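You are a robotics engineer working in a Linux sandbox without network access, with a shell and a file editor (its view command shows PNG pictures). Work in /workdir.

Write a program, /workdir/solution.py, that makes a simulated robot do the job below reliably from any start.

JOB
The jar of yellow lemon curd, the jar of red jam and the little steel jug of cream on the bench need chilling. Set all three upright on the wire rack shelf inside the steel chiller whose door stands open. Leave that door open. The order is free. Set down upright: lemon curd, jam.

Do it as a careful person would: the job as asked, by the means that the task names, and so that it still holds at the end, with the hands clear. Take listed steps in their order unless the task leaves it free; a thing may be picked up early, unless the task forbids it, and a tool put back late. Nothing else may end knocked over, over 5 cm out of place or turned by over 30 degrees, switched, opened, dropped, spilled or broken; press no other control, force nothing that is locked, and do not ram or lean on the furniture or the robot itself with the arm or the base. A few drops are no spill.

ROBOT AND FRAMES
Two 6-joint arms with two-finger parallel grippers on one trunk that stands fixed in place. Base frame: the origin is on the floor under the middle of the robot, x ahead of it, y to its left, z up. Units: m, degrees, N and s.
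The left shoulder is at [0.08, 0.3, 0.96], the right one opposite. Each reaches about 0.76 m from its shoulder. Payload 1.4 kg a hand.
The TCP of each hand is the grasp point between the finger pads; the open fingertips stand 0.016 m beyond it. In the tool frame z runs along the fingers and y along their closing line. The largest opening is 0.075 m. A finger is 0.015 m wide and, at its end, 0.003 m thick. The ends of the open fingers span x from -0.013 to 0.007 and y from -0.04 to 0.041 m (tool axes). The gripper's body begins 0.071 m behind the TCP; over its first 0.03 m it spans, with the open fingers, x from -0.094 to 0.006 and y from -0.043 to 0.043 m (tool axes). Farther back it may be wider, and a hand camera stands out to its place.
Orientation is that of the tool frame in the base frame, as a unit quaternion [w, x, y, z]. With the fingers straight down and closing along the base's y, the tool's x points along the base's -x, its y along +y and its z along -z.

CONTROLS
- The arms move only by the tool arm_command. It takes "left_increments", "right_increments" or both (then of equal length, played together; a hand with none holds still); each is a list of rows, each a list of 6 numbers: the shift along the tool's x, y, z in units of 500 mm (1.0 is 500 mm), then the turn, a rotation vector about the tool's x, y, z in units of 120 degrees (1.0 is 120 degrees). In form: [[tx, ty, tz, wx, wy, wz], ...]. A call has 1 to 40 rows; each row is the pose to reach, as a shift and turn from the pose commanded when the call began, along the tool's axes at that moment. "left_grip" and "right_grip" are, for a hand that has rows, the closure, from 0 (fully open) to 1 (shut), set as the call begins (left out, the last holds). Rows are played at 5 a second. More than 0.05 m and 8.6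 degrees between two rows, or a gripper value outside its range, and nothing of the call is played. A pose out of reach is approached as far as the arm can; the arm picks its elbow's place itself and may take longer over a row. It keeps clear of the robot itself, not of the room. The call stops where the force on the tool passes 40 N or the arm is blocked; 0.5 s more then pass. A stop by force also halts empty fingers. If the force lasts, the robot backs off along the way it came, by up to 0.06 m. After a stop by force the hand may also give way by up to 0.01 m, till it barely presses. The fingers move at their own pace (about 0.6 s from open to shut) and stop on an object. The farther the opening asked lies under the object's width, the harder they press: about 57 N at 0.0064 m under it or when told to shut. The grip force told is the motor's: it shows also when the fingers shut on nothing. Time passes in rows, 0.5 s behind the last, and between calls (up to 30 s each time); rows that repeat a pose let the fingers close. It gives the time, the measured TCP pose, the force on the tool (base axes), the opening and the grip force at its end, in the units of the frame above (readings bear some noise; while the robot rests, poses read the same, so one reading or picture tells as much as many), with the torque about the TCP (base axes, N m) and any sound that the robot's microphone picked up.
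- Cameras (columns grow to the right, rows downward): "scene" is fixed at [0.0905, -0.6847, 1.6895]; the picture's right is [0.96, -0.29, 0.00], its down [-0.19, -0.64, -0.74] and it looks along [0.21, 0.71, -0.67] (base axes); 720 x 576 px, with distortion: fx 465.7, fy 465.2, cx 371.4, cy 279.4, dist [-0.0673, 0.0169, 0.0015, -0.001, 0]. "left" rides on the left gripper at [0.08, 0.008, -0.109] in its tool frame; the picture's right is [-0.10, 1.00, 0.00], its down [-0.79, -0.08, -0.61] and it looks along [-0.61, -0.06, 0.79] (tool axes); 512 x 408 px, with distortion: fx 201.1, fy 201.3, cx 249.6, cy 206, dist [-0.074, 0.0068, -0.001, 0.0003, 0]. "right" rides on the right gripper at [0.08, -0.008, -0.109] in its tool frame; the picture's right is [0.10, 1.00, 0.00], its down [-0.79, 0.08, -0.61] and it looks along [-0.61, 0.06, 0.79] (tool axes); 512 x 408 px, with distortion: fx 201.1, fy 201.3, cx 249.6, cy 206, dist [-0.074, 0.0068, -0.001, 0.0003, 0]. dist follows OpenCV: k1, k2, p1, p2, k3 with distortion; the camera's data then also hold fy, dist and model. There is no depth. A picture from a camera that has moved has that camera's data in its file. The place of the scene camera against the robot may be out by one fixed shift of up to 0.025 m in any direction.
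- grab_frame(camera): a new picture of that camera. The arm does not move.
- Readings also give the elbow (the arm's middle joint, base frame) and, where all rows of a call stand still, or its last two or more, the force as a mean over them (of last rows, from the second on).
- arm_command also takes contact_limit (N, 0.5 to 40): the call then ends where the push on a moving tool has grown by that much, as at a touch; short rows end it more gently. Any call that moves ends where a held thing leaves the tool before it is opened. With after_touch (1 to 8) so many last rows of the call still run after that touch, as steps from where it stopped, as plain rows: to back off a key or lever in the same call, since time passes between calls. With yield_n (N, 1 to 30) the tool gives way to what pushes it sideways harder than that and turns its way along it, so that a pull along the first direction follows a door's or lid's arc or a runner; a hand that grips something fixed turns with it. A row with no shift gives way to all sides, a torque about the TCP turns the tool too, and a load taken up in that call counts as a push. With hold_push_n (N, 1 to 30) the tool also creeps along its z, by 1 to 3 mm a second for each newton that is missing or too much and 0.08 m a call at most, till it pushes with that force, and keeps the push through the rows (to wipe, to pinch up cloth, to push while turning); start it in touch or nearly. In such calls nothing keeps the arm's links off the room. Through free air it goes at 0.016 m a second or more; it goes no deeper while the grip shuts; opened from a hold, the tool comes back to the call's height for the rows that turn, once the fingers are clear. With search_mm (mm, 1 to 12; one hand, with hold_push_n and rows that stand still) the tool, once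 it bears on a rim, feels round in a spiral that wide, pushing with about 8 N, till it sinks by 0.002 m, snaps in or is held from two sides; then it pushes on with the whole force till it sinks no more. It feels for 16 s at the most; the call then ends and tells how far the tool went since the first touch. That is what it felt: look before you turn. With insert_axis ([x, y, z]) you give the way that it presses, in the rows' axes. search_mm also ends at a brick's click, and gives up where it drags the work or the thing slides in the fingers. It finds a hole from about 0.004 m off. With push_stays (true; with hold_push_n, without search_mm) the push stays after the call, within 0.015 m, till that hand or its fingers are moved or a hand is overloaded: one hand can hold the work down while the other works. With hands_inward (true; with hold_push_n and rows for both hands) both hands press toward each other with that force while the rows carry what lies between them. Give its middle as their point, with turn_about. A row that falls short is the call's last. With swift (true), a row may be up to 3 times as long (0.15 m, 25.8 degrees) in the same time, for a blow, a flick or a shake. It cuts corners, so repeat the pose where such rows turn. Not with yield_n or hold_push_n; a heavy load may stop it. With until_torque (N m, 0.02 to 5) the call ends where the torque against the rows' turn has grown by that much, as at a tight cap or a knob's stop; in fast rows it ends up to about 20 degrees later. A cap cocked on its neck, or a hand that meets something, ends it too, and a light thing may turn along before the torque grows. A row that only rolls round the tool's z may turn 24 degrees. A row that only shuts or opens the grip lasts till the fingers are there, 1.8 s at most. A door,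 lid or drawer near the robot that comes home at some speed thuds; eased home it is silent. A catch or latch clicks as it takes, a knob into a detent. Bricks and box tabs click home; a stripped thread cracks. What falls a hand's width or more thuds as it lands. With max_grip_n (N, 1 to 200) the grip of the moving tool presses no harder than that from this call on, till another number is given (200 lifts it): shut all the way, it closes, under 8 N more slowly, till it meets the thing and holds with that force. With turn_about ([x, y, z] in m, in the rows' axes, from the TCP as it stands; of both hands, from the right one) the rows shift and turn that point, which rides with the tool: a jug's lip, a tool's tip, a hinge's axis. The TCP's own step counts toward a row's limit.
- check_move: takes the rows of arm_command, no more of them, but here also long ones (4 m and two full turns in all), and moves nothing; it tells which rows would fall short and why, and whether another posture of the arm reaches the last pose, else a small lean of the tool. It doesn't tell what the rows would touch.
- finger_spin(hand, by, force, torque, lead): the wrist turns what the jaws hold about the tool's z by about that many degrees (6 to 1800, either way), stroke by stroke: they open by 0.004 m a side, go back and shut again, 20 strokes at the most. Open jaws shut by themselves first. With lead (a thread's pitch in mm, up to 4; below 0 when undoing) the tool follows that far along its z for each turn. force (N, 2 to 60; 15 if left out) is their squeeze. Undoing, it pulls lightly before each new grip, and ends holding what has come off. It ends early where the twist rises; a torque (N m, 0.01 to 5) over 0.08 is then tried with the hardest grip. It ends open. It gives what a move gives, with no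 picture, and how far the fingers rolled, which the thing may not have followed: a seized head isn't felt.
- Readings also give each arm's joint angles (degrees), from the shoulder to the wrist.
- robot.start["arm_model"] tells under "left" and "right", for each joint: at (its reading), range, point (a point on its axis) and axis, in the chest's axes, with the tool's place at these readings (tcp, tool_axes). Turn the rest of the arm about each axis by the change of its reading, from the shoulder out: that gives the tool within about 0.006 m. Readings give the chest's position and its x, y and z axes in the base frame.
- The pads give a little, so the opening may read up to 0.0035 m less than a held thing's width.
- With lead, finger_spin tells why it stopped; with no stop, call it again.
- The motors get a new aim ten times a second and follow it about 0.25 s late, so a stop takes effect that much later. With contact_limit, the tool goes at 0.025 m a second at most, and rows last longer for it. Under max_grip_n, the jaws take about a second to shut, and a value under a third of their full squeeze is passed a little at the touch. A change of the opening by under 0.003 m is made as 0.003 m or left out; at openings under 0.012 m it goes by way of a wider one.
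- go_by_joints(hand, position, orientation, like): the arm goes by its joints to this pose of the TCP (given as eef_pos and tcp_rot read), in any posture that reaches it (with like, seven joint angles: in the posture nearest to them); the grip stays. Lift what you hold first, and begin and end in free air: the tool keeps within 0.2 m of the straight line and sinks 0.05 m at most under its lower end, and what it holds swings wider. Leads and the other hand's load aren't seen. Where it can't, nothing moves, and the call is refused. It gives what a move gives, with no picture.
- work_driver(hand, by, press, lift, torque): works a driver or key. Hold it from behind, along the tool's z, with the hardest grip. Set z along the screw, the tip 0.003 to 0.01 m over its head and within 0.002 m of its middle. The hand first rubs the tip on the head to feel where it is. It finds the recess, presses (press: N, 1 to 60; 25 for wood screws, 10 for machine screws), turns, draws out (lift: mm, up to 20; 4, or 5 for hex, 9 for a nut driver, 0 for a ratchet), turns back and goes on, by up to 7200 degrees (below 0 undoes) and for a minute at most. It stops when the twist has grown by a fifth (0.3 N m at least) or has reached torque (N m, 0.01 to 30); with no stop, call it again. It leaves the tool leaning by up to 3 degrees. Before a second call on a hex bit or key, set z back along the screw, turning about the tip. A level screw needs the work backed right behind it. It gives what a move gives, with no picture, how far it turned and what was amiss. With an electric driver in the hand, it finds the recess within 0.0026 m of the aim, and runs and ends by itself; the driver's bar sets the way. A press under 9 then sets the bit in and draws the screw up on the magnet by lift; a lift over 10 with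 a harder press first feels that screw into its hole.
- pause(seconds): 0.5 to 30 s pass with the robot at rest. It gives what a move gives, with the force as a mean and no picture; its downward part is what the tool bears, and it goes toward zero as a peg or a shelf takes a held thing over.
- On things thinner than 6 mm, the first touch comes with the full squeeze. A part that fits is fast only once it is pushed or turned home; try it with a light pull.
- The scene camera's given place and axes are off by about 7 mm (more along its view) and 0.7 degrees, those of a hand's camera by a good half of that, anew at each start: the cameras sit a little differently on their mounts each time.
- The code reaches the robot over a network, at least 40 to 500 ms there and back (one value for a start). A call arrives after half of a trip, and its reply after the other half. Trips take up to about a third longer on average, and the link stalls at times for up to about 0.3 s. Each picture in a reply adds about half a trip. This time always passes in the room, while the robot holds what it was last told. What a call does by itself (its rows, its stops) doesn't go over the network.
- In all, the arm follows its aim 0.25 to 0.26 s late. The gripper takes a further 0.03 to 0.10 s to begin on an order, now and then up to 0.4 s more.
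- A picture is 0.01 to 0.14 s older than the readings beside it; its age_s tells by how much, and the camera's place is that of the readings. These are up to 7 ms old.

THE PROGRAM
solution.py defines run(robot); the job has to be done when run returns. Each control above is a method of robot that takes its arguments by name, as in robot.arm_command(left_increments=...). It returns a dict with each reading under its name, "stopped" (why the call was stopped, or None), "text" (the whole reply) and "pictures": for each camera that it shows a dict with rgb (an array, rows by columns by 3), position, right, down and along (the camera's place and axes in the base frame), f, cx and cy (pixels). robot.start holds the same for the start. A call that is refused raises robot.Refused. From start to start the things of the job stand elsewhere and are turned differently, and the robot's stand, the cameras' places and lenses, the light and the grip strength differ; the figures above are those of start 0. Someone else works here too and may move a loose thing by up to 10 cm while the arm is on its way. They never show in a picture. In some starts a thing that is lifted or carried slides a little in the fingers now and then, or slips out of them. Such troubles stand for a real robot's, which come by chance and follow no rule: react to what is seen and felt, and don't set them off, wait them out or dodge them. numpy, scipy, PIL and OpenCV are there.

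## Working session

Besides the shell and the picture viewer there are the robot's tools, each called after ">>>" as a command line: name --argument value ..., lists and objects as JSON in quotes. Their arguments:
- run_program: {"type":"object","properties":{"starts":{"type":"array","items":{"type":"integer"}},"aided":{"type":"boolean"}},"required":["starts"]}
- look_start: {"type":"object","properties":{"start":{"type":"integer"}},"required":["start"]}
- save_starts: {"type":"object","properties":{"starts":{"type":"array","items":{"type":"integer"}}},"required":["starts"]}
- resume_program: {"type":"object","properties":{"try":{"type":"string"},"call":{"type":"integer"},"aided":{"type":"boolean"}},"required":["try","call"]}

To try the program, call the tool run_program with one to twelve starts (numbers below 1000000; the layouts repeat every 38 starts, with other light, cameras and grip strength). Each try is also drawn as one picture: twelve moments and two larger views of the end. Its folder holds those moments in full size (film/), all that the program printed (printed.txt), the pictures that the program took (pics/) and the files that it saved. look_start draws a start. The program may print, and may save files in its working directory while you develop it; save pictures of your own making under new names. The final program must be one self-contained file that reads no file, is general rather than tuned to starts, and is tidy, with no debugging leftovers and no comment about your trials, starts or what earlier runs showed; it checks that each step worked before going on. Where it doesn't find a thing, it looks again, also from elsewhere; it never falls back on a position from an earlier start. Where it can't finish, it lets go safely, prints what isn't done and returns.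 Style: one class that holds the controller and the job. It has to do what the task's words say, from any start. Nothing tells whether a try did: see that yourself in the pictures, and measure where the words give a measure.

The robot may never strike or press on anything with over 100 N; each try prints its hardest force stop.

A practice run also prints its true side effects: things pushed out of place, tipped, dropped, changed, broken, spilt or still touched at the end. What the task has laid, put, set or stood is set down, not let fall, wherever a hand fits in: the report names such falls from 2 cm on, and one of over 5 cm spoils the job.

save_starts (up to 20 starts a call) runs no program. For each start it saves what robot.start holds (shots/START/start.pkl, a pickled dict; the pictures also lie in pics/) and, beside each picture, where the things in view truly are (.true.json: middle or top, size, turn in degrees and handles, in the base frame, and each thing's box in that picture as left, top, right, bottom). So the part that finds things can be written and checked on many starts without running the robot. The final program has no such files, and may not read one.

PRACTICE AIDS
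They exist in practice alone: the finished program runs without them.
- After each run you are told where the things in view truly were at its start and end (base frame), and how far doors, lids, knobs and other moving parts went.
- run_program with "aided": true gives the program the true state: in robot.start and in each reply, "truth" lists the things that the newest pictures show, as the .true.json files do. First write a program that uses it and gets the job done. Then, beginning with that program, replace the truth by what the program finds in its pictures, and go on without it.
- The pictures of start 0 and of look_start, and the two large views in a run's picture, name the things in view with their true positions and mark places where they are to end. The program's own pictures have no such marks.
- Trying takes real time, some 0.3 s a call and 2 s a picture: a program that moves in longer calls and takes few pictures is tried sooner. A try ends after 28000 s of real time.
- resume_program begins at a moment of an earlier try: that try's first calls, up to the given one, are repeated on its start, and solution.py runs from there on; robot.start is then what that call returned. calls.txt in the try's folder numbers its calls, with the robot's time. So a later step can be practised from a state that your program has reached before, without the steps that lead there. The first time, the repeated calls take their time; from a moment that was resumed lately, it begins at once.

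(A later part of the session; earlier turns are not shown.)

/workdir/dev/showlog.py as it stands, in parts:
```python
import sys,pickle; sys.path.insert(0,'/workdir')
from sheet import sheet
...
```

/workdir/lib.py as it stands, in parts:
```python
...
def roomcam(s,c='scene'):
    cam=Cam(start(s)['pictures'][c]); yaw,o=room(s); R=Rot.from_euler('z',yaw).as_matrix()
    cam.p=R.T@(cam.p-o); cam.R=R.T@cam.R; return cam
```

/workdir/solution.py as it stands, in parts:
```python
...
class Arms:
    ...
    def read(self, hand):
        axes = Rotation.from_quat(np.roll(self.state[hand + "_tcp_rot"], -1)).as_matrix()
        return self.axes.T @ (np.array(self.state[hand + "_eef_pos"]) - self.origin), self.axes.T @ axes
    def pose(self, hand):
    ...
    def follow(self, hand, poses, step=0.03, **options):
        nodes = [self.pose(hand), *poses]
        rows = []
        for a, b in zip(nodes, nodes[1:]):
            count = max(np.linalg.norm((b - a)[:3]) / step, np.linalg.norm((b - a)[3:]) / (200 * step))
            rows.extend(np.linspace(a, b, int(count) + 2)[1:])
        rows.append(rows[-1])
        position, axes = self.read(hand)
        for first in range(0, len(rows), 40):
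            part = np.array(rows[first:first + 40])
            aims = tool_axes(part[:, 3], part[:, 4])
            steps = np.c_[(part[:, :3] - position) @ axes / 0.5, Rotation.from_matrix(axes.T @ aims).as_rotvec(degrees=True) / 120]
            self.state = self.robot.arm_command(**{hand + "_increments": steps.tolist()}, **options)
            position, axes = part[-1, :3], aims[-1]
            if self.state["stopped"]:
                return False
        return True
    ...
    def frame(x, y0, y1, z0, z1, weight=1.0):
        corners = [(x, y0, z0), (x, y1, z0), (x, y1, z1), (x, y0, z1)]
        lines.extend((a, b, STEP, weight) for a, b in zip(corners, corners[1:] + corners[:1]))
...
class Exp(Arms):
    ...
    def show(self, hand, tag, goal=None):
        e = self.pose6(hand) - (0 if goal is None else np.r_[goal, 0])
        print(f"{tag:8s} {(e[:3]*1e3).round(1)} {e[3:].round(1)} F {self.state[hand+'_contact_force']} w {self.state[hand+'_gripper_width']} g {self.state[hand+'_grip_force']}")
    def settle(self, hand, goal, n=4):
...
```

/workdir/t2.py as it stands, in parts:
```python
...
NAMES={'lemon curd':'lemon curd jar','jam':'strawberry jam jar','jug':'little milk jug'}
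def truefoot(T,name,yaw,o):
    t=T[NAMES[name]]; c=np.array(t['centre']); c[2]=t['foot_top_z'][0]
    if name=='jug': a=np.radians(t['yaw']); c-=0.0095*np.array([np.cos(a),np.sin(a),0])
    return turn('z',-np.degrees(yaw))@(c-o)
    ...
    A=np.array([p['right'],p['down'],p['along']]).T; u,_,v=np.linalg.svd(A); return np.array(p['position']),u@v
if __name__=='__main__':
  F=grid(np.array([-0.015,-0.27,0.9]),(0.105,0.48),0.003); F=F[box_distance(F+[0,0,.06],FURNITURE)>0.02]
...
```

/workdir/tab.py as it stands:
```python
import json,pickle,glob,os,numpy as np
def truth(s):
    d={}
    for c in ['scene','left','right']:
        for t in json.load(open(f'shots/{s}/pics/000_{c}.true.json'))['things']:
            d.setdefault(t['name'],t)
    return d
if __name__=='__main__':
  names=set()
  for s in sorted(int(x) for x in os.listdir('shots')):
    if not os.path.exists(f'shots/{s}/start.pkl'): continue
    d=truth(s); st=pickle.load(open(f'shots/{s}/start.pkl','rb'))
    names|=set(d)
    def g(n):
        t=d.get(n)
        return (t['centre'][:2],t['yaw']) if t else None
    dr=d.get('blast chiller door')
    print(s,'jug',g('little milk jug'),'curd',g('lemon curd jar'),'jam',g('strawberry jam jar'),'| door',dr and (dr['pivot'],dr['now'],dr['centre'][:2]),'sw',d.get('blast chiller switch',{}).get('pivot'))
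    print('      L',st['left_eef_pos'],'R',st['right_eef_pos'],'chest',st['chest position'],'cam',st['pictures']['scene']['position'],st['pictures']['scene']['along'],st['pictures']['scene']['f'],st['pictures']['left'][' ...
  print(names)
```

>>> resume_program --try "008_start18" --call 25 --aided true

```text
start 18: the program ran to its end; ended at 52 s after 29 calls; force stops 0; side effects: preserve is still touched; picture: runs/009_start18/film.png
truly, at the start (base frame, m): little milk jug middle [0.456, 0.166, 0.93], turned -61.0 degrees; lemon curd jar middle [0.474, 0.289, 0.957], turned -31.0 degrees; strawberry jam jar middle [0.433, 0.057, 0.957], turned 175.0 degrees; right dough roll middle [0.45, -0.18, 0.92], turned 90.0 degrees; small dough roll tray middle [0.45, -0.13, 0.906], turned -90.0 degrees; left dough roll middle [0.45, -0.08, 0.92], turned 90.0 degrees; blast chiller door middle [0.246, 0.519, 1.105], turned to 90.0 degrees (shut 0.0, open 100.0); spare lids drawer middle [0.574, 0.28, 0.711], slid to 0.0 (shut 0.0, open 0.42); dough prover door middle [0.548, -0.301, 1.106], turned to 0.0 degrees (shut 0.0, open 100.0); prover water dish middle [0.64, -0.39, 0.968], turned 90.0 degrees; water jug middle [0.486, -0.647, 0.965], turned -130.0 degrees; bulk cupboard left door middle [0.428, -0.258, 0.501], turned to 0.0 degrees (shut 0.0, open 100.0)
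truly, at the end (base frame, m): little milk jug middle [0.456, 0.166, 0.93], turned -61.0 degrees; lemon curd jar middle [0.59, 0.413, 1.132], turned -22.0 degrees; strawberry jam jar middle [0.433, 0.057, 0.957], turned 175.0 degrees; right dough roll middle [0.45, -0.18, 0.92], turned 90.0 degrees; small dough roll tray middle [0.45, -0.13, 0.906], turned -90.0 degrees; left dough roll middle [0.45, -0.08, 0.92], turned 90.0 degrees; dough prover door middle [0.548, -0.301, 1.106], turned to 0.0 degrees (shut 0.0, open 100.0); blast chiller switch middle [0.525, 0.12, 1.346], turned to 0.0 degrees (shut 0.0, open 24.0); prover water dish middle [0.64, -0.39, 0.968], turned 90.0 degrees; blast chiller door middle [0.246, 0.519, 1.105], turned to 90.0 degrees (shut 0.0, open 100.0); water jug middle [0.486, -0.647, 0.965], turned -130.0 degrees; bulk cupboard left door middle [0.428, -0.258, 0.501], turned to 0.0 degrees (shut 0.0, open 100.0)
truly, parts that move: blast chiller door turns from 0 (shut) to 100 (open) degrees: 90 at the start, 90 to 90 on the way, 90 at the end; spare lids drawer slides from 0 (shut) to 420 (open) mm: 0 at the start, 0 to 0 on the way, 0 at the end; dough prover door turns from 0 (shut) to 100 (open) degrees: 0 at the start, 0 to 0 on the way, 0 at the end; bulk cupboard left door turns from 0 (shut) to 100 (open) degrees: 0 at the start, 0 to 0 on the way, 0 at the end; blast chiller switch turns from 0 (shut) to 24 (open) degrees: 0 at the start, 0 to 0 on the way, 0 at the end; mint leaves drawer slides from 0 (shut) to 115 (open) mm: 0 at the start, 0 to 0 on the way, 0 at the end
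w 0.0632 g 53.2
fwd      [ -15.5  121.6 1179.7] [-0.3  2.8  0. ] F [-5.3, -2.1, -9.9] w 0.0632 g 53.3
fwd      [  -5.2  122.7 1181.2] [-0.2  2.8  0.1] F [-7.2, -1.8, -10.0] w 0.0632 g 52.5
fwd      [   5.7  121.4 1182.1] [-0.2  2.8  0.3] F [-8.7, -2.6, -11.1] w 0.0632 g 52.9
fwd      [  15.6  122.9 1183.9] [-0.3  2.6  0.4] F [-4.6, -1.2, -8.6] w 0.0632 g 52.9
fwd      [  25.3  122.7 1185.9] [-0.3  2.4  0.5] F [-6.3, -1.4, -9.3] w 0.0632 g 52.5
fwd      [  35.7  123.5 1186.9] [-0.3  2.3  0.7] F [-7.1, -1.4, -10.6] w 0.0632 g 53.8
fwd      [  47.   123.9 1187.6] [-0.3  2.   0.7] F [-9.5, -3.0, -11.9] w 0.0632 g 53.3
fwd      [  57.2  123.8 1187.7] [-0.2  2.2  0.8] F [-6.4, -0.7, -9.1] w 0.0632 g 52.8
fwd      [  66.6  124.7 1188.8] [-0.4  2.2  0.9] F [-8.7, -3.0, -11.4] w 0.0632 g 52.9
fwd      [  77.4  124.8 1188.6] [-0.2  2.3  0.9] F [-7.0, -1.9, -10.3] w 0.0632 g 53.7
a turn about the tool's z of: [110.0, -120.0]
chest position: [0.0001, 0.0001, 0.96]
chest axes: [[1.0, 0.0, -0.0001], [0.0, 1.0, -0.0001], [0.0001, 0.0001, 1.0]]
[([0.605, 0.416, 1.14], [1.082, 1.199])]
up       [  76.6  124.2 1190. ] [-0.2  2.8  0.8] F [-5.1, -0.7, -10.2] w 0.0632 g 53.5
up       [  76.   124.  1189.5] [-0.2  3.4  0.6] F [-7.1, -1.3, -11.4] w 0.0632 g 52.7
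up       [  75.9  124.2 1188.4] [-0.2  4.2  0.4] F [-7.8, -2.7, -11.4] w 0.0632 g 53.1
up       [  76.1  123.9 1188.1] [-0.2  4.6  0.3] F [-6.9, -1.6, -11.8] w 0.0632 g 53.4
up       [  75.8  123.6 1187.8] [-0.2  5.1  0.3] F [-8.6, -1.1, -12.8] w 0.0632 g 52.5
up       [  75.   123.9 1187.2] [-0.1  5.5  0.4] F [-6.7, -1.3, -12.4] w 0.0632 g 52.9
up       [  74.8  123.6 1186.2] [-0.1  6.2  0.3] F [-13.7, -2.7, -17.8] w 0.0632 g 52.9
up       [  73.9  123.6 1185.5] [-0.   6.8  0.2] F [-16.4, -3.4, -19.1] w 0.0632 g 52.6
up       [  74.1  123.7 1184.9] [-0.   7.6  0.2] F [-9.4, -1.0, -15.4] w 0.0632 g 53.1
up       [  73.4  123.6 1184. ] [0.  8.4 0.2] F [-11.2, -1.7, -15.7] w 0.0632 g 52.5
up       [  73.3  123.9 1183.4] [0.  9.2 0.2] F [-12.5, -1.7, -17.6] w 0.0632 g 53.3
up       [  72.2  123.3 1183.1] [-0.1  9.7  0. ] F [-11.5, -1.6, -16.0] w 0.0632 g 53.2
up       [  71.1  122.9 1181.7] [-0.1 10.6 -0.2] F [-13.4, -1.5, -18.4] w 0.0632 g 53.5
up       [  70.1  122.5 1181. ] [-0.1 11.2 -0.4] F [-16.0, -3.0, -21.5] w 0.0632 g 53.0
a turn about the tool's z of: [110.0, -120.0]
chest position: [-0.0, 0.0002, 0.96]
chest axes: [[1.0, 0.0, 0.0], [0.0, 1.0, -0.0002], [0.0, 0.0002, 1.0]]
[([0.59, 0.413, 1.132], [1.067, 1.197])]
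```

```bash
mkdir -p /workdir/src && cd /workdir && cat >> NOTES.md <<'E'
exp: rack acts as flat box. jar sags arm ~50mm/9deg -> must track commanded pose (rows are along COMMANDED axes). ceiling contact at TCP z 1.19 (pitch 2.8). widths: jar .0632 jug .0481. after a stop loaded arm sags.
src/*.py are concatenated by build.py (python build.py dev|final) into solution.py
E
cat > src/a_geometry.py <<'E'
"""Sets the lemon curd, the jam and the jug of cream upright on the rack of the open chiller.

Places are kept in the room frame: its origin lies on the floor under the middle of the
chiller's front, x runs into the chiller, y to the left and z up. A pose of a hand is
[x, y, z, heading, pitch, roll]; with all angles zero the fingers point level along x.
"""
from itertools import permutations
from types import SimpleNamespace

import cv2
import numpy as np
from scipy.ndimage import map_coordinates, maximum_filter1d
from scipy.spatial.transform import Rotation

UP = np.array([0.0, 0.0, 1.0])
RISE = np.array([0.0, 0.0, 1.0, 0.0, 0.0, 0.0])

# The robot.
SIDE = {"left": 1, "right": -1}
LEVEL_TOOL = np.array([[0.0, 0, 1], [0, 1, 0], [-1, 0, 0]])
JOINT_LOW = np.array([-145.0, -88, 14, -88, -88, -118])
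JOINT_HIGH = np.array([145.0, 118, 175, 88, 88, 118])
UPPER_ARM, FOREARM = 0.264, 0.2522
FULL_OPENING = 0.075
PLATE = np.array([[[-0.12, -0.43, 0.0], [0.14, 0.43, 0.9]]])
MAST = np.array([[-0.055, 0.0, 0.035, 1.7]])
SHOULDERS = np.array([[0.06, 0.3, 0.06, 1.0], [0.06, -0.3, 0.06, 1.0]])

# The furniture, as boxes from corner to corner.
BENCH, BENCH_EDGE, RACK, CEILING = 0.90, -0.13, 1.06, 1.29
FURNITURE = np.array([
    [[-0.133, -2.0, 0.0], [0.6, 0.31, BENCH]],  # bench top
    [[-0.165, -2.0, 0.0], [0.6, 0.31, 0.83]],  # cupboards with their handles
    [[0.0, -0.251, BENCH], [0.44, -0.22, 1.40]],  # chiller: sides, roof, floor, rack, switch, door
    [[0.0, 0.22, BENCH], [0.44, 0.251, 1.40]],
    [[0.0, -0.25, CEILING], [0.44, 0.25, 1.40]],
    [[0.0, -0.25, BENCH], [0.44, 0.25, 0.95]],
    [[0.012, -0.22, 1.052], [0.44, 0.22, RACK]],
    [[-0.02, -0.19, 1.32], [0.0, -0.15, 1.37]],
    [[-0.533, 0.214, 0.92], [-0.033, 0.31, CEILING]],
    [[-2.0, 0.30, 0.0], [0.6, 0.6, 2.0]],  # wall
    [[0.008, -0.84, BENCH], [0.5, -0.331, 1.40]],  # dough prover and its handle
    [[-0.045, -0.81, 1.03], [0.01, -0.75, 1.28]],
])
SLOTS = [np.array([0.072, y, RACK]) for y in (0.125, 0.0, -0.125)]

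# The things. A jar is wider than the fingers open, so it is held by its lid. Only a nearly
# level hand fits into the chiller: "pitch" is the hand's pitch there, "pitches" those that
# may be used on the bench. "walls" and "rims" give the outline that a camera sees.
JAR = SimpleNamespace(
    radius=0.038, height=0.115, grip_height=0.107, grip_width=0.063, pitch=2, pitches=(2, 6, 25, 50, 75),
    walls=[(0.0325, 0.101, 0.0325, 0.114, 5), (0.0378, 0.01, 0.0378, 0.076, 6)],
    rims=[(0.0325, 0.115, True, 14), (0.0325, 0.099, False, 14), (0.036, 0.001, False, 6)])
JUG = SimpleNamespace(
    radius=0.027, height=0.06, grip_height=0.038, grip_width=0.048, pitch=14, pitches=(11, 17, 40, 60, 85),
    walls=[(0.0265, 0.004, 0.0229, 0.058, 10)],
    rims=[(0.0225, 0.06, True, 12), (0.0265, 0.0, False, 14)])
HANDLE = np.array([(0.027, 0.052), (0.039, 0.0515), (0.0435, 0.043), (0.042, 0.027), (0.036, 0.02), (0.029, 0.0178)])
SHAPES = {"lemon curd": JAR, "jam": JAR, "jug": JUG}
HEADINGS = np.arange(-90.0, 91.0, 6.0)


def turn(axes, degrees):
    return Rotation.from_euler(axes, degrees, degrees=True).as_matrix()


def tool_axes(poses):
    return turn("ZXY", poses[..., [3, 5, 4]]) @ LEVEL_TOOL


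def make_poses(places, heading, pitch):
    """Poses without roll; the arguments are broadcast against each other."""
    return np.stack(np.broadcast_arrays(*np.moveaxis(places, -1, 0), heading, pitch, 0.0), -1)


def backed_off(poses, distance):
    """The poses from which the fingers slide straight onto a thing, or off it."""
    heading, slope = np.radians(poses[..., 3]), np.radians(np.clip(1.3 * (poses[..., 4] - 20), 0, 90))
    way = np.stack([np.cos(slope) * np.cos(heading), np.cos(slope) * np.sin(heading), -np.sin(slope)], -1)
    return poses - distance * np.concatenate([way, 0 * way], -1)


def path_length(steps):
    return np.maximum(np.linalg.norm(steps[..., :3], axis=-1), np.linalg.norm(steps[..., 3:], axis=-1) / 200)


def subdivide(nodes, step):
    """Poses at most a step apart along the nodes, without the first."""
    return np.concatenate([np.linspace(a, b, int(path_length(b - a) / step) + 2)[1:] for a, b in zip(nodes, nodes[1:])])


def hand_balls(hand, opening):
    """Balls [x, y, z, radius] in the tool frame that cover the camera on its stalk, and the gripper."""
    side, half = 0.008 * SIDE[hand], opening / 2
    camera = [(x, side, -0.12, 0.01) for x in (0.015, 0.04, 0.062)] + [(0.089, side, -0.121, 0.02)]
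    gripper = [(-0.0435, 0, z, 0.032) for z in (-0.105, -0.14, -0.175)]
    gripper += [(x, y, -0.079, 0.014) for x in (-0.008, -0.044, -0.08) for y in (-0.029, 0, 0.029)]
    for sign in (-1, 1):
        gripper += [(-0.002, sign * (half - 0.002), 0.01, 0.006), (-0.004, sign * (half - 0.001), -0.006, 0.008),
                    (-0.008, sign * (half + 0.003), -0.028, 0.012), (-0.034, sign * (half + 0.005), -0.036, 0.011)]
        gripper += [(x, sign * (half + 0.012), -0.057, 0.014) for x in (-0.008, -0.032, -0.056, -0.08)]
    return np.array(camera + gripper)


def load_balls(shape):
    """Balls that cover a held thing, about the point where it is held."""
    ring = [(np.cos(angle), np.sin(angle)) for angle in np.arange(8) * np.pi / 4]
    balls = [(0.025 * x, 0.025 * y, 0.015, 0.015) for x, y in ring] + [(0, 0, shape.height - 0.03, 0.04)]
    return np.array(balls) - [0, 0, shape.grip_height, 0]


def arm_posture(hand, position, axes):
    """For tool poses in the base frame: how far the arm is from its limits, and balls that cover it."""
    fingers = axes[:, :, 2]
    wrist = position - 0.1666 * fingers - 0.0435 * axes[:, :, 0]
    foot = np.array([0.06, 0.3 * SIDE[hand], 0.96])
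    swing = np.arctan2(wrist[:, 1] - foot[1], wrist[:, 0] - foot[0])
    out = np.stack([np.cos(swing), np.sin(swing), 0 * swing], 1)

    def along(angle):
        return np.sin(angle)[:, None] * out + np.cos(angle)[:, None] * UP

    slope = np.arctan2((fingers * out).sum(1), fingers[:, 2]) % (2 * np.pi)
    wag = np.arcsin(np.clip((fingers * np.cross(UP, out)).sum(1), -1, 1))
    wag_axis = along(slope + np.pi / 2)
    roll = np.arctan2((np.cross(wag_axis, axes[:, :, 0]) * fingers).sum(1), (wag_axis * axes[:, :, 0]).sum(1))
    shoulder, bend = foot + 0.02 * out, wrist - 0.0739 * along(slope)
    reach, rise = ((bend - shoulder) * out).sum(1), bend[:, 2] - shoulder[:, 2]
    span = np.hypot(reach, rise)
    fold = np.arccos(np.clip((span ** 2 - UPPER_ARM ** 2 - FOREARM ** 2) / (2 * UPPER_ARM * FOREARM), -1, 1))
    lift = np.arctan2(reach, rise) - np.arctan2(FOREARM * np.sin(fold), UPPER_ARM + FOREARM * np.cos(fold))
    fold = fold + np.radians(13.76)
    joints = np.degrees(np.stack([swing, lift, fold, slope - lift - fold, wag, roll], 1))
    slack = 0.003 * np.minimum(joints - JOINT_LOW, JOINT_HIGH - joints).min(1)
    slack = np.minimum(slack, 1.5 * (UPPER_ARM + FOREARM - span))
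    elbow = shoulder + UPPER_ARM * along(lift)
    knuckle = bend - 0.245 * along(lift + fold)
    centres = [shoulder + t * (elbow - shoulder) for t in (0.3, 0.55, 0.8, 1)]
    centres += [knuckle + t * (bend - knuckle) for t in (0, 0.25, 0.5, 0.75, 1)]
    centres += [wrist - 0.05 * wag_axis, wrist - 0.072 * wag_axis, (wrist + bend) / 2 - 0.04 * wag_axis]
    radii = np.array([0.042, 0.042, 0.047, 0.06, 0.06, 0.042, 0.042, 0.044, 0.046, 0.034, 0.034, 0.03])
    return slack, np.stack(centres, 1), radii


def box_distance(points, boxes):
    """Distance to the nearest box, negative inside it."""
    nearest = np.full(points.shape[:-1], np.inf, np.float32)
    x, y, z = np.moveaxis(points, -1, 0).astype(np.float32)
    for low, high in np.asarray(boxes, np.float32):
        gaps = np.array([np.maximum(a - along, along - b) for along, a, b in zip((x, y, z), low, high)])
        nearest = np.minimum(nearest, np.sqrt((np.maximum(gaps, 0) ** 2).sum(0)) + np.minimum(gaps.max(0), 0))
    return nearest


def post_distance(points, posts):
    """Distance to the nearest upright cylinder [x, y, radius, top], negative inside it."""
    nearest = np.full(points.shape[:-1], np.inf)
    for x, y, radius, top in posts:
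        beside, above = np.hypot(points[..., 0] - x, points[..., 1] - y) - radius, points[..., 2] - top
        outside = np.hypot(np.maximum(beside, 0), np.maximum(above, 0))
        nearest = np.minimum(nearest, outside + np.minimum(np.maximum(beside, above), 0))
    return nearest


def handle_risk(angle):
    """How much a handle at this angle from the hand's heading is in the way of the fingers."""
    angle = np.abs((angle + 180) % 360 - 180)
    return np.minimum((angle / 52) ** 4, ((180 - angle) / 40) ** 4)
E
cat > src/b_vision.py <<'E'


# Fitting a camera to the known edges of the furniture.

STEP, BRIGHT, DARK = 0, 1, 2
SOLIDS = np.array([
    [[0.002, -0.248, 0.922], [0.44, -0.222, 1.398]], [[0.002, 0.222, 0.922], [0.44, 0.248, 1.398]],
    [[0.002, -0.248, 1.292], [0.44, 0.248, 1.398]], [[0.002, -0.248, 0.922], [0.44, 0.248, 0.948]],
    [[0.012, -0.826, 0.922], [0.5, -0.337, 1.29]], [[0.033, -0.827, 0.922], [0.5, -0.333, 1.397]],
    [[-0.53, 0.217, 0.923], [-0.038, 0.244, 1.286]], [[-0.128, -2.0, 0.0], [0.6, 0.3, 0.897]]])
SWITCHES = {"green": np.array([-0.005, -0.17, 1.346]), "red": np.array([0.025, -0.75, 1.346])}


def line_points(start, end, count, kind=STEP):
    """Rows [point, direction, kind] along a straight edge."""
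    start, way = np.array(start, float), np.subtract(end, start)
    return [(*(start + (i + 0.5) / count * way), *(way / np.linalg.norm(way)), kind) for i in range(count)]


def furniture_edges():
    rows = []

    def line(start, end, weight, kind=STEP):
        count = max(2, round(np.linalg.norm(np.subtract(end, start)) * weight / 0.016))
        rows.extend(line_points(start, end, count, kind))

    fronts = [(0.0, -0.25, 0.25, 0.921, 1.40, 1), (0.0, -0.22, 0.22, 0.95, 1.291, 1),  # chiller and its opening
              (-0.002, -0.034, 0.034, 1.3325, 1.3575, 3), (0.028, -0.614, -0.546, 1.3325, 1.3575, 3),  # displays
              (0.03, -0.83, -0.33, 1.293, 1.40, 1),  # prover: panel, door and window
              (0.01, -0.828, -0.332, 0.922, 1.288, 1), (0.01, -0.78, -0.38, 0.96, 1.25, 1)]
    for x, right, left, low, high, weight in fronts:
        corners = [(x, right, low), (x, left, low), (x, left, high), (x, right, high)]
        for start, end in zip(corners, corners[1:] + corners[:1]):
            line(start, end, weight)
    for x, y in ((0.0, -0.25), (0.0, 0.25), (0.03, -0.33)):  # tops of the cabinets
        line((x, y, 1.40), (x + 0.44, y, 1.40), 0.5)
    for z in (0.922, 1.288):  # open door
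        line((-0.035, 0.212, z), (-0.533, 0.212, z), 0.3)
    line((BENCH_EDGE, 0.25, BENCH), (BENCH_EDGE, -1.0, BENCH), 0.7)
    line((0.014, -0.215, 1.0565), (0.014, 0.215, 1.0565), 1, BRIGHT)  # front wire of the rack
    for radius, count in ((0.0745, 24), (0.0495, 16), (0.0245, 8)):  # fan guard
        for angle in np.arange(count) * 2 * np.pi / count:
            cos, sin = np.cos(angle), np.sin(angle)
            rows.append((0.398, radius * cos, 1.18 + radius * sin, 0, -sin, cos, DARK))
    return np.array(rows)


def finger_edges():
    """Edges of the open fingers in the tool frame."""
    lines = [((0.006, 0.0396, 0.015), (0.006, 0.0439, -0.008), 8), ((0.006, 0.0445, -0.012), (0.006, 0.0569, -0.042), 10),
             ((-0.0128, 0.0375, 0.008), (-0.041, 0.0375, -0.035), 12)]
    return np.array([row for mirror in ([1, 1, 1], [1, -1, 1]) for start, end, count in lines
                     for row in line_points(np.multiply(start, mirror), np.multiply(end, mirror), count)])


EDGES, FINGER_EDGES = furniture_edges(), finger_edges()


def camera_pose(picture):
    left, _, right = np.linalg.svd(np.array([picture["right"], picture["down"], picture["along"]]).T)
    return np.array(picture["position"], float), left @ right


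def make_view(picture, position, axes):
    shade = np.log(cv2.GaussianBlur(picture["rgb"].astype(np.float32), (0, 0), 0.7) + 14)
    return SimpleNamespace(
        shade=shade, grey=shade.mean(2), free=np.ones(shade.shape[:2], np.uint8), position=position, axes=axes,
        focal=np.array([picture["f"], picture["fy"]]), centre=np.array([picture["cx"], picture["cy"]]),
        dist=np.array(picture["dist"], float))


def placed_at(view, position, axes):
    return SimpleNamespace(**{**vars(view), "position": position, "axes": axes})


def moved(view, change, pivot):
    """The view shifted by change[:3] and turned about the pivot by change[3:]."""
    spin = Rotation.from_rotvec(change[3:]).as_matrix()
    return placed_at(view, pivot + change[:3] + spin @ (view.position - pivot), spin @ view.axes)


def project(view, points):
    local = (points - view.position) @ view.axes
    depth = np.maximum(local[..., 2], 1e-3)
    x, y = local[..., 0] / depth, local[..., 1] / depth
    k1, k2, p1, p2, k3 = view.dist
    r2 = np.minimum(x * x + y * y, 5.0)
    gain = 1 + r2 * (k1 + r2 * (k2 + r2 * k3))
    bent = [x * gain + 2 * p1 * x * y + p2 * (r2 + 2 * x * x), y * gain + 2 * p2 * x * y + p1 * (r2 + 2 * y * y)]
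    return np.stack(bent, -1) * view.focal + view.centre


def ray(view, pixel):
    matrix = np.array([[view.focal[0], 0, view.centre[0]], [0, view.focal[1], view.centre[1]], [0, 0, 1]])
    flat = cv2.undistortPoints(np.reshape(pixel, (1, 1, 2)).astype(float), matrix, view.dist)
    return view.axes @ np.r_[flat.ravel(), 1]


def lookup(image, pixels, order=0):
    return map_coordinates(image, [pixels[..., 1], pixels[..., 0]], order=order)


def in_sight(view, points):
    """Which points lie in the picture, hidden neither by furniture nor by what is masked."""
    pixels = project(view, points)
    height, width = view.grey.shape
    seen = ((points - view.position) @ view.axes[:, 2] > 0.02) & (pixels.min(-1) > 3)
    seen &= (pixels[..., 0] < width - 4) & (pixels[..., 1] < height - 4) & (lookup(view.free, pixels) > 0)
    way = (view.position - points)[..., None, :] + 1e-9
    near, far = (SOLIDS[:, 0] - points[..., None, :]) / way, (SOLIDS[:, 1] - points[..., None, :]) / way
    enter, leave = np.minimum(near, far).max(-1), np.maximum(near, far).min(-1)
    return seen & ~((enter < leave) & (leave > 0) & (enter < 1)).any(-1)


def mask(view, corners, border=0):
    """Hides the hull of these points from all that reads the view."""
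    corners = corners[(corners - view.position) @ view.axes[:, 2] > 0.02]
    if len(corners) > 2:
        hull = cv2.convexHull(np.clip(project(view, corners), -3000, 3000).round().astype(np.int32))
        view.free = cv2.fillConvexPoly(view.free.copy(), hull, 0)
        if border:
            cv2.polylines(view.free, [hull], True, 0, 2 * border)


def mask_own_hand(view, tcp, axes, opening):
    half = opening / 2
    parts = [[(x, y, z) for x in (-0.094, 0.006) for y in (-0.045, 0.045) for z in (-0.063, -0.09)],
             [(x, y, z) for x in (-0.075, -0.012) for y in (-0.032, 0.032) for z in (-0.09, -0.15)]]
    for sign in (-1, 1):
        parts.append([(x, sign * y, z) for x in (-0.094, 0.006) for y in (half, half + 0.027) for z in (-0.046, -0.07)]
                     + [(x, sign * y, 0.016) for x in (-0.008, 0.006) for y in (half, half + 0.003)])
    for corners in parts:
        mask(view, tcp + np.array(corners) @ axes.T, 4)


def edge_profiles(view, edges, reach):
    """For each edge point: its pixel, its normal, and the picture's edges along that normal by half pixels."""
    pixels = project(view, edges[:, :3])
    tangent = project(view, edges[:, :3] + 1e-3 * edges[:, 3:6]) - pixels
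    tangent /= np.linalg.norm(tangent, axis=1, keepdims=True) + 1e-9
    normal = tangent[:, ::-1] * [-1, 1]
    spots = pixels[:, None] + np.arange(-reach - 3, reach + 3.1, 0.5)[:, None] * normal[:, None]
    spots = np.clip(spots, 3, np.array(view.grey.shape[::-1]) - 4)
    strip = np.mean([lookup(view.grey, spots + slide * tangent[:, None], 1) for slide in (-2.4, -0.8, 0.8, 2.4)], 0)
    middle, before, after = strip[:, 6:-6], strip[:, 1:-11], strip[:, 11:-1]
    kind = edges[:, 6:7]
    answer = np.select([kind == BRIGHT, kind == DARK],
                       [middle - np.maximum(before, after), np.minimum(before, after) - middle],
                       np.abs(strip[:, 8:-4] - strip[:, 4:-8]))
    answer = np.maximum(answer - 0.02, 0) * lookup(view.free, spots[:, 6:-6])
    return pixels, normal, (answer >= maximum_filter1d(answer, 5, axis=1)) * answer / (answer + 0.06)


def widen(peaks, sigma):
    reach = int(5 * sigma) + 1
    padded = np.pad(peaks, ((0, 0), (reach, reach)))
    wide = np.zeros_like(peaks)
    for shift in range(2 * reach + 1):
        weight = np.exp(-0.5 * ((shift - reach) * 0.5 / sigma) ** 2)
        np.maximum(wide, padded[:, shift:shift + peaks.shape[1]] * weight, out=wide)
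    return wide


def register(view, pivot, spread, rng, edges=None):
    """The change of the view that lays the edges best on the picture, how well they match, and their number.

    The spread tells how far the view may be off. Without edges, those of the furniture in sight are used.
    """
    change = np.zeros(6)
    for reach, blurs, scale in ((40, (6, 4, 3, 2, 1.5), 1.0), (14, (2, 1.5, 1.2), 0.25), (6, (1.0, 0.8, 0.8), 0.08)):
        now, coarse = moved(view, change, pivot), scale == 1
        seen = EDGES[in_sight(now, EDGES[:, :3])] if edges is None else edges
        if len(seen) < 30:
            return np.zeros(6), 0.0, 0
        pixels, normal, peaks = edge_profiles(now, seen, reach)
        nudged = [project(moved(view, change + 1e-4 * unit, pivot), seen[:, :3]) for unit in np.eye(6)]
        slope = ((np.array(nudged) - pixels) * normal).sum(-1) / 1e-4
        tries = rng.normal(size=(4000 if coarse else 1000, 6)) * spread * scale
        tries[0] = 0
        for blur in blurs:
            wide = widen(peaks, blur)
            wide -= wide.mean(1, keepdims=True) * coarse
            index = np.clip(np.rint(2 * (tries @ slope + reach)).astype(int), 0, wide.shape[1] - 1)
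            score = wide[np.arange(len(seen)), index].sum(1) - (((change + tries) / spread) ** 2).sum(1)
            best = tries[np.argsort(-score)[:40 if coarse else 10]]
            firmness = np.diag((0.4 * spread) ** -2) + slope @ slope.T / len(seen) / (0.35 * blur) ** 2
            scatter = rng.normal(size=(len(best) * 50, 6)) @ np.linalg.cholesky(np.linalg.inv(firmness)).T
            tries = np.concatenate([best, np.repeat(best, 50, 0) + scatter])
        change = change + best[0]
    return change, score.max() / len(seen), len(seen)
E
cat > src/c_things.py <<'E'


# Finding the chiller and the things.

BINS = 12


def ramp(value, low, high):
    return np.clip((value - low) / (high - low), 0, 1)


def add_features(view):
    """Adds to the view its edges by direction, sharp and widened, and its maps of colours."""
    y, x = np.mgrid[-5:6, -5:6]
    answers = []
    for angle in np.arange(BINS) * np.pi / BINS:
        along, across = x * np.cos(angle) + y * np.sin(angle), y * np.cos(angle) - x * np.sin(angle)
        kernel = across * np.exp(-0.5 * (across / 0.8) ** 2 - 0.5 * (along / 1.8) ** 2)
        slopes = cv2.filter2D(view.shade, -1, 2 * kernel / np.abs(kernel).sum())
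        answers.append(np.sqrt((slopes ** 2).mean(2)))
    answers = np.array(answers)
    answers = np.maximum(answers - 1.3 * np.roll(answers, BINS // 2, 0) - 0.012, 0)
    view.sharp = np.sqrt(answers / (answers + 0.25))
    wide = [cv2.GaussianBlur(cv2.dilate(layer, np.ones((3, 3))), (0, 0), 0.8) for layer in answers / (answers + 0.05)]
    view.wide = np.array([layer - cv2.blur(layer, (21, 21)) for layer in wide])
    red, green, blue = view.shade.transpose(2, 0, 1)
    ruddy, warm = red - green, green - blue
    ruddy, warm = ruddy - np.median(ruddy), warm - np.median(warm)
    view.gold = ramp(warm, 0.15, 0.4) * ramp(ruddy, 0.0, 0.08) * ramp(ruddy, 0.55, 0.4)
    view.red = ramp(ruddy, 0.25, 0.5) * ramp(warm, 0.3, 0.1)
    view.green = ramp(ruddy, -0.25, -0.5)
    view.yellow = ramp(warm, 0.3, 0.6) * ramp(ruddy, 0.2, 0.1)
    return view


def edge_answer(view, layers, points, tangents, order=0):
    """How strongly the picture shows edges of these directions at these points."""
    pixels = project(view, points)
    heading = project(view, points + 1e-3 * tangents) - pixels
    bins = np.rint(np.arctan2(heading[..., 1], heading[..., 0]) / np.pi * BINS) % BINS
    return map_coordinates(layers, [bins, pixels[..., 1], pixels[..., 0]], order=order) * lookup(view.free, pixels)


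def find_chiller(picture, rng):
    """The axes and origin of the room in the base frame and the picture's view in the room, or None."""
    position, axes = camera_pose(picture)
    view = add_features(make_view(picture, position, axes))
    edges = EDGES[EDGES[:, 6] == STEP]
    guesses = []
    for colour, switch in SWITCHES.items():
        _, _, stats, centres = cv2.connectedComponentsWithStats((getattr(view, colour) > 0.9).astype(np.uint8))
        for area, pixel in zip(stats[1:, 4], centres[1:]):
            way = ray(view, pixel)
            for drop in np.arange(-0.03, 0.031, 0.01):
                distance = (switch[2] + drop - position[2]) / way[2]
                if not (distance > 0.1 and 1e-4 < area * (distance / view.focal[0]) ** 2 < 1.2e-3):
                    continue
                for spin in turn("z", np.arange(-90, 90, 2.0)[:, None]):
                    guess = placed_at(view, switch - spin @ (distance * way), spin @ axes)
                    if guess.position[0] < -0.02:
                        guesses.append((edge_answer(guess, view.wide, edges[:, :3], edges[:, 3:6]).sum(), guess))
    fits = []
    for _, guess in sorted(guesses, key=lambda pair: -pair[0])[:4]:
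        change, match, count = register(guess, SWITCHES["green"], np.array([0.015] * 3 + [0.012, 0.012, 0.025]), rng)
        if match > 0.25:
            fits.append((match * count, moved(guess, change, SWITCHES["green"])))
    if not fits:
        return None
    view = max(fits, key=lambda pair: pair[0])[1]
    spin = axes @ view.axes.T
    room = turn("z", np.degrees(np.arctan2(spin[1, 0] - spin[0, 1], spin[0, 0] + spin[1, 1])))
    return room, (position - room @ view.position) * [1, 1, 0], view
E
cat > src/d_job.py <<'E'


class ChillerJob:
    """The controller of both arms, and the job."""

    def __init__(self, robot):
        self.robot, self.state = robot, robot.start
        self.rng = np.random.default_rng(0)
        self.axes, self.origin = np.eye(3), np.zeros(3)
        self.aim = {hand: self.reading(hand) for hand in SIDE}
        self.bias = {hand: (np.zeros(3), np.eye(3)) for hand in SIDE}
        self.things = [SimpleNamespace(name=name, shape=shape, foot=None, handle=0.0, done=False, tries=0)
                       for name, shape in SHAPES.items()]
        self.mount, self.rest, self.scene, self.held = {}, {}, None, None
        self.clear_to = None

    # Where the hands are.

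    def reading(self, hand):
        """The tool's place and axes in the base frame, as the motors tell them."""
        axes = Rotation.from_quat(np.roll(self.state[hand + "_tcp_rot"], -1)).as_matrix()
        return np.array(self.state[hand + "_eef_pos"]), axes

    def tool(self, hand):
        """The tool's place and axes in the room, put right by what its camera last saw."""
        (position, axes), (shift, twist) = self.reading(hand), self.bias[hand]
        return (position - self.origin) @ self.axes + shift, self.axes.T @ axes @ twist

    def pose(self, hand):
        position, axes = self.tool(hand)
        return np.r_[position, Rotation.from_matrix(axes @ LEVEL_TOOL.T).as_euler("ZXY", degrees=True)[[0, 2, 1]]]

    def as_read(self, hand, poses):
        """What the readings are when the tool truly has these poses."""
        shift, twist = self.bias[hand]
        return (poses[..., :3] - shift) @ self.axes.T + self.origin, self.axes @ tool_axes(poses) @ twist.T

    def opening(self, hand):
        return self.state[hand + "_gripper_width"]

    # Room to move.

    def body(self, hand, poses, load=None):
        """The arm's slack to its limits, and balls in the room that cover arm, hand and load."""
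        slack, centres, radii = arm_posture(hand, *self.as_read(hand, poses))
        balls = hand_balls(hand, load.shape.grip_width if load else FULL_OPENING)
        parts = [(centres - self.origin) @ self.axes + self.bias[hand][0],
                 poses[:, None, :3] + balls[:, :3] @ tool_axes(poses).transpose(0, 2, 1)]
        radii = np.r_[radii, balls[:, 3]]
        if load:
            balls = load_balls(load.shape)
            parts.append(poses[:, None, :3] + balls[:, :3])
            radii = np.r_[radii, balls[:, 3]]
        return slack, np.concatenate(parts, 1), radii

    def obstacles(self, without=None):
        """Boxes and posts to keep off. The bench counts as laden wherever it isn't known to be clear."""
        if self.clear_to is None:
            laden = [[[BENCH_EDGE, -2.0, BENCH], [0.0, 0.2, 1.02]]]
        else:
            laden = [[[BENCH_EDGE, -2.0, BENCH], [0.0, self.clear_to, 0.937]],
                     [[BENCH_EDGE, -2.0, BENCH], [0.1, self.clear_to - 0.25, 1.04]]]
        posts = [(*thing.foot[:2], 0.042, thing.foot[2] + thing.shape.height)
                 for thing in self.things if thing.foot is not None and thing is not without]
        return np.concatenate([FURNITURE, laden]), posts

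    def gaps(self, hand, poses, obstacles, load=None):
        """For each pose, the room left to the joints, the arm, the camera, the gripper and the load."""
        slack, centres, radii = self.body(hand, poses.reshape(-1, 6), load)
        in_base = centres @ self.axes.T + self.origin
        gap = np.minimum(box_distance(centres, obstacles[0]), post_distance(centres, obstacles[1]))
        gap = np.minimum(gap, post_distance(in_base, MAST))
        gap[:, 3:] = np.minimum(gap[:, 3:], box_distance(in_base[:, 3:], PLATE))
        gap[:, 8:] = np.minimum(gap[:, 8:], post_distance(in_base[:, 8:], SHOULDERS))
        other = "left" if hand == "right" else "right"
        _, theirs, sizes = self.body(other, self.pose(other)[None])
        for centre, size in zip(theirs[0, ::3], sizes[::3]):
            gap[:, ::2] = np.minimum(gap[:, ::2], np.linalg.norm(centres[:, ::2] - centre, axis=-1) - size - 0.03)
        parts = np.minimum.reduceat(gap - radii, [0, 12, 16, 44] if load else [0, 12, 16], axis=1)
        return np.c_[slack, parts].reshape(*poses.shape[:-1], -1)

    def lane_risk(self, hand, poses, obstacles, lane):
        """A cost for each pose that grows steeply as its lane of (back, up) steps runs out of room."""
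        steps = np.stack([backed_off(poses, back) + up * RISE for back, up in lane])
        return (np.maximum(1 - self.gaps(hand, steps, obstacles).min(0) / 0.035, 0) ** 4).sum(-1)

    def route(self, hand, goal, margin=0.045):
        """Poses that lead to the goal with the most room; a load is kept upright on the way."""
        start, obstacles = self.pose(hand), self.obstacles(self.held)
        freedom = np.array([1, 1, 1, 300, 0 if self.held else 300, 0])

        def judge(vias, count):
            ends = [np.broadcast_to(end, (len(vias), 1, 6)) for end in (start, goal)]
            nodes = np.concatenate([ends[0], vias, ends[1]], 1)
            share = ((np.arange(count) + 0.5) / count)[:, None]
            poses = nodes[:, :-1, None] * (1 - share) + nodes[:, 1:, None] * share
            gaps = self.gaps(hand, poses, obstacles, self.held)
            short = (np.maximum(1 - gaps / margin, 0) ** 2).sum(-1)
            cost = (path_length(np.diff(nodes, axis=1)) * (1 + 30 * short.mean(-1))).sum(1) + short.max((1, 2))
            return cost, gaps.min((1, 2, 3))

        least = min(0.008, self.gaps(hand, np.array([start, goal]), obstacles, self.held).min() - 0.004)
        for reach in (0.1, 0.15, 0.2, 0.25):
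            best = np.linspace(start, goal, 4)[1:3]
            if judge(best[None], 14)[1][0] < margin:
                for spread in reach * np.array([1, 1, 0.7, 0.7, 0.4, 0.3, 0.2, 0.1]):
                    vias = best + spread * freedom * self.rng.normal(size=(50, 2, 6)) * self.rng.random((50, 2, 1))
                    vias[0] = best
                    best = vias[np.argmin(judge(vias, 8)[0])]
            if judge(best[None], 25)[1][0] > least:
                return [*best, goal]
        raise RuntimeError(f"there is no free way for the {hand} arm")

    # Moving.

    def lead(self, hand):
        """How far the command lies ahead of the reading, in the tool's axes: the soft joints sag and stick."""
        (position, axes), (aim, aim_axes) = self.reading(hand), self.aim[hand]
        return (aim - position) @ axes, axes.T @ aim_axes

    def send(self, hand, poses, lead, **options):
        """Plays one call through these poses, commanding each with the given lead."""
        positions, axes = self.as_read(hand, poses)
        positions, axes = positions + axes @ lead[0], axes @ lead[1]
        aim, aim_axes = self.aim[hand]
        turns = Rotation.from_matrix(aim_axes.T @ axes).as_rotvec(degrees=True)
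        nodes = np.r_[np.zeros((1, 6)), np.c_[(positions - aim) @ aim_axes, turns]]
        rows = subdivide(nodes, 0.035) / ([0.5] * 3 + [120] * 3)
        self.state = self.robot.arm_command(**{hand + "_increments": rows.tolist()}, **options)
        self.aim[hand] = self.reading(hand) if self.state["stopped"] else (positions[-1], axes[-1])
        if self.held and abs(self.opening(hand) - self.held.shape.grip_width) > 0.012:
            raise RuntimeError(f"the {self.held.name} slipped out of the fingers")
        if self.state["stopped"]:
            raise RuntimeError(f"the {hand} arm was stopped: {self.state['stopped']}")

    def follow(self, hand, nodes, step=0.025, rows=5):
        """Goes through the nodes, and after every few rows takes out the error that the readings show."""
        last = self.pose(hand)
        path = subdivide([last, *nodes], step)
        for part in np.array_split(path, -(-len(path) // rows)):
            fading = np.linspace(1, 0, len(part) + 1)[1:, None]
            self.send(hand, part + (self.pose(hand) - last) * fading, self.lead(hand))
            last = part[-1]

    def settle(self, hand, goal, tolerance=0.003, tries=6):
        """Corrects until the tool is at the goal; along the fingers' closing line it is twice as strict."""
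        for _ in range(tries):
            error = self.pose(hand) - goal
            sideways = error[:3] @ tool_axes(goal)[:, 1]
            if max(np.abs(error[:3]).max(), 2 * abs(sideways), np.abs(error[3:]).max() / 400) < tolerance:
                return
            self.follow(hand, [goal], 0.01)

    def creep(self, hand, goal):
        self.follow(hand, [goal], 0.006, 3)
        self.settle(hand, goal)

    def travel(self, hand, goal):
        self.follow(hand, self.route(hand, goal), 0.015 if self.held else 0.025, 4)
        self.settle(hand, goal, 0.008)

    def grip(self, hand, closure):
        self.state = self.robot.arm_command(**{hand + "_increments": [[0.0] * 6] * 4, hand + "_grip": closure})
        if self.state["stopped"]:
            self.aim[hand] = self.reading(hand)

    # Looking.

    def calibrate(self, hand):
        """Finds from the open fingers in the picture where the camera truly sits on the hand."""
        picture = self.robot.start["pictures"][hand]
        (position, axes), (tcp, tool) = camera_pose(picture), self.reading(hand)
        view = make_view(picture, (position - tcp) @ tool, tool.T @ axes)
        change, match, _ = register(view, np.zeros(3), np.full(6, 0.003), self.rng, FINGER_EDGES)
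        self.mount[hand] = view.position + change[:3] * (match > 0.2), view.axes

    def picture(self, camera):
        return self.robot.grab_frame(camera=camera)["pictures"][camera]

    def look(self, hand, spread=(0.005, 0.02)):
        """A view of the hand's camera, fitted to the furniture; the fit also corrects the hand's pose."""
        tcp, axes = self.tool(hand)
        view = make_view(self.picture(hand), tcp + axes @ self.mount[hand][0], axes @ self.mount[hand][1])
        mask_own_hand(view, tcp, axes, self.opening(hand))
        change, match, count = register(view, tcp, np.repeat(spread, 3), self.rng)
        view.fitted = match > 0.3 and count > 80
        if view.fitted:
            shift, twist = self.bias[hand]
            self.bias[hand] = shift + change[:3], twist @ Rotation.from_rotvec(change[3:] @ axes).as_matrix()
            view = moved(view, change, tcp)
        return add_features(view)

    def look_from_above(self):
        view = make_view(self.picture("scene"), self.scene.position, self.scene.axes)
        view.fitted = True
        return add_features(view)

    def find_room(self):
        found = find_chiller(self.robot.start["pictures"]["scene"], self.rng)
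        if found is None:
            raise RuntimeError("the chiller is not in sight")
        self.axes, self.origin, self.scene = found

    def choose_rest(self, hand):
        """A pose near the shoulder, with room all round, from which the camera overlooks the bench."""
        shoulder = (np.array([0.06, 0.3 * SIDE[hand], 0.0]) - self.origin) @ self.axes
        facing = np.degrees(np.arctan2(-0.25 - shoulder[1], -0.05 - shoulder[0]))
        swing, reach, height = np.meshgrid(np.arange(-60, 61, 6.0), np.arange(0.18, 0.37, 0.03), [1.08, 1.11, 1.14, 1.17])
        way = np.radians(swing)
        places = np.stack([shoulder[0] + reach * np.cos(way), shoulder[1] + reach * np.sin(way), height], -1)
        heading = np.degrees(np.arctan2(-0.25 - places[..., 1], 0.25 - places[..., 0]))
        poses = make_poses(places, heading, 38.0)
        room = np.minimum(self.gaps(hand, poses, self.obstacles()).min(-1), 0.05)
        merit = room - 0.05 * reach - 0.05 * height - 2e-4 * np.abs(swing - 0.3 * facing)
        return poses[np.unravel_index(np.argmax(merit), merit.shape)]

    # Planning.

    def bench_options(self, hand, thing, feet, pitches):
        """Grips on the thing, were it at these feet, by foot, heading and pitch, and their risks."""
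        places = (feet + thing.shape.grip_height * UP)[:, None, None]
        poses = make_poses(places, HEADINGS[:, None], np.array(pitches, float))
        lane = [(0.0, 0.0), (0.03, 0.0), (0.06, 0.0), (0.09, 0.015), (0.01, 0.03)]
        return poses, self.lane_risk(hand, poses, self.obstacles(thing), lane) + (HEADINGS[:, None] / 400) ** 2

    def best_grip(self, hand, thing, pitches):
        poses, risk = self.bench_options(hand, thing, thing.foot[None], pitches)
        if thing.shape is JUG:
            risk = risk + handle_risk(thing.handle - HEADINGS[:, None])
        best = np.unravel_index(np.argmin(risk), risk.shape)
        return risk[best], poses[best]

    def best_entry(self, hand, shape, slot):
        """The least risky pose for setting a thing in this slot, even with jars in the other two."""
        posts = [(*other[:2], 0.042, RACK + JAR.height) for other in SLOTS if other is not slot]
        poses = make_poses(slot + shape.grip_height * UP, np.arange(-48.0, 49.0, 3.0), shape.pitch)
        lane = [(0.0, 0.0), (0.03, 0.005), (0.07, 0.01), (0.11, 0.012), (0.15, 0.012)]
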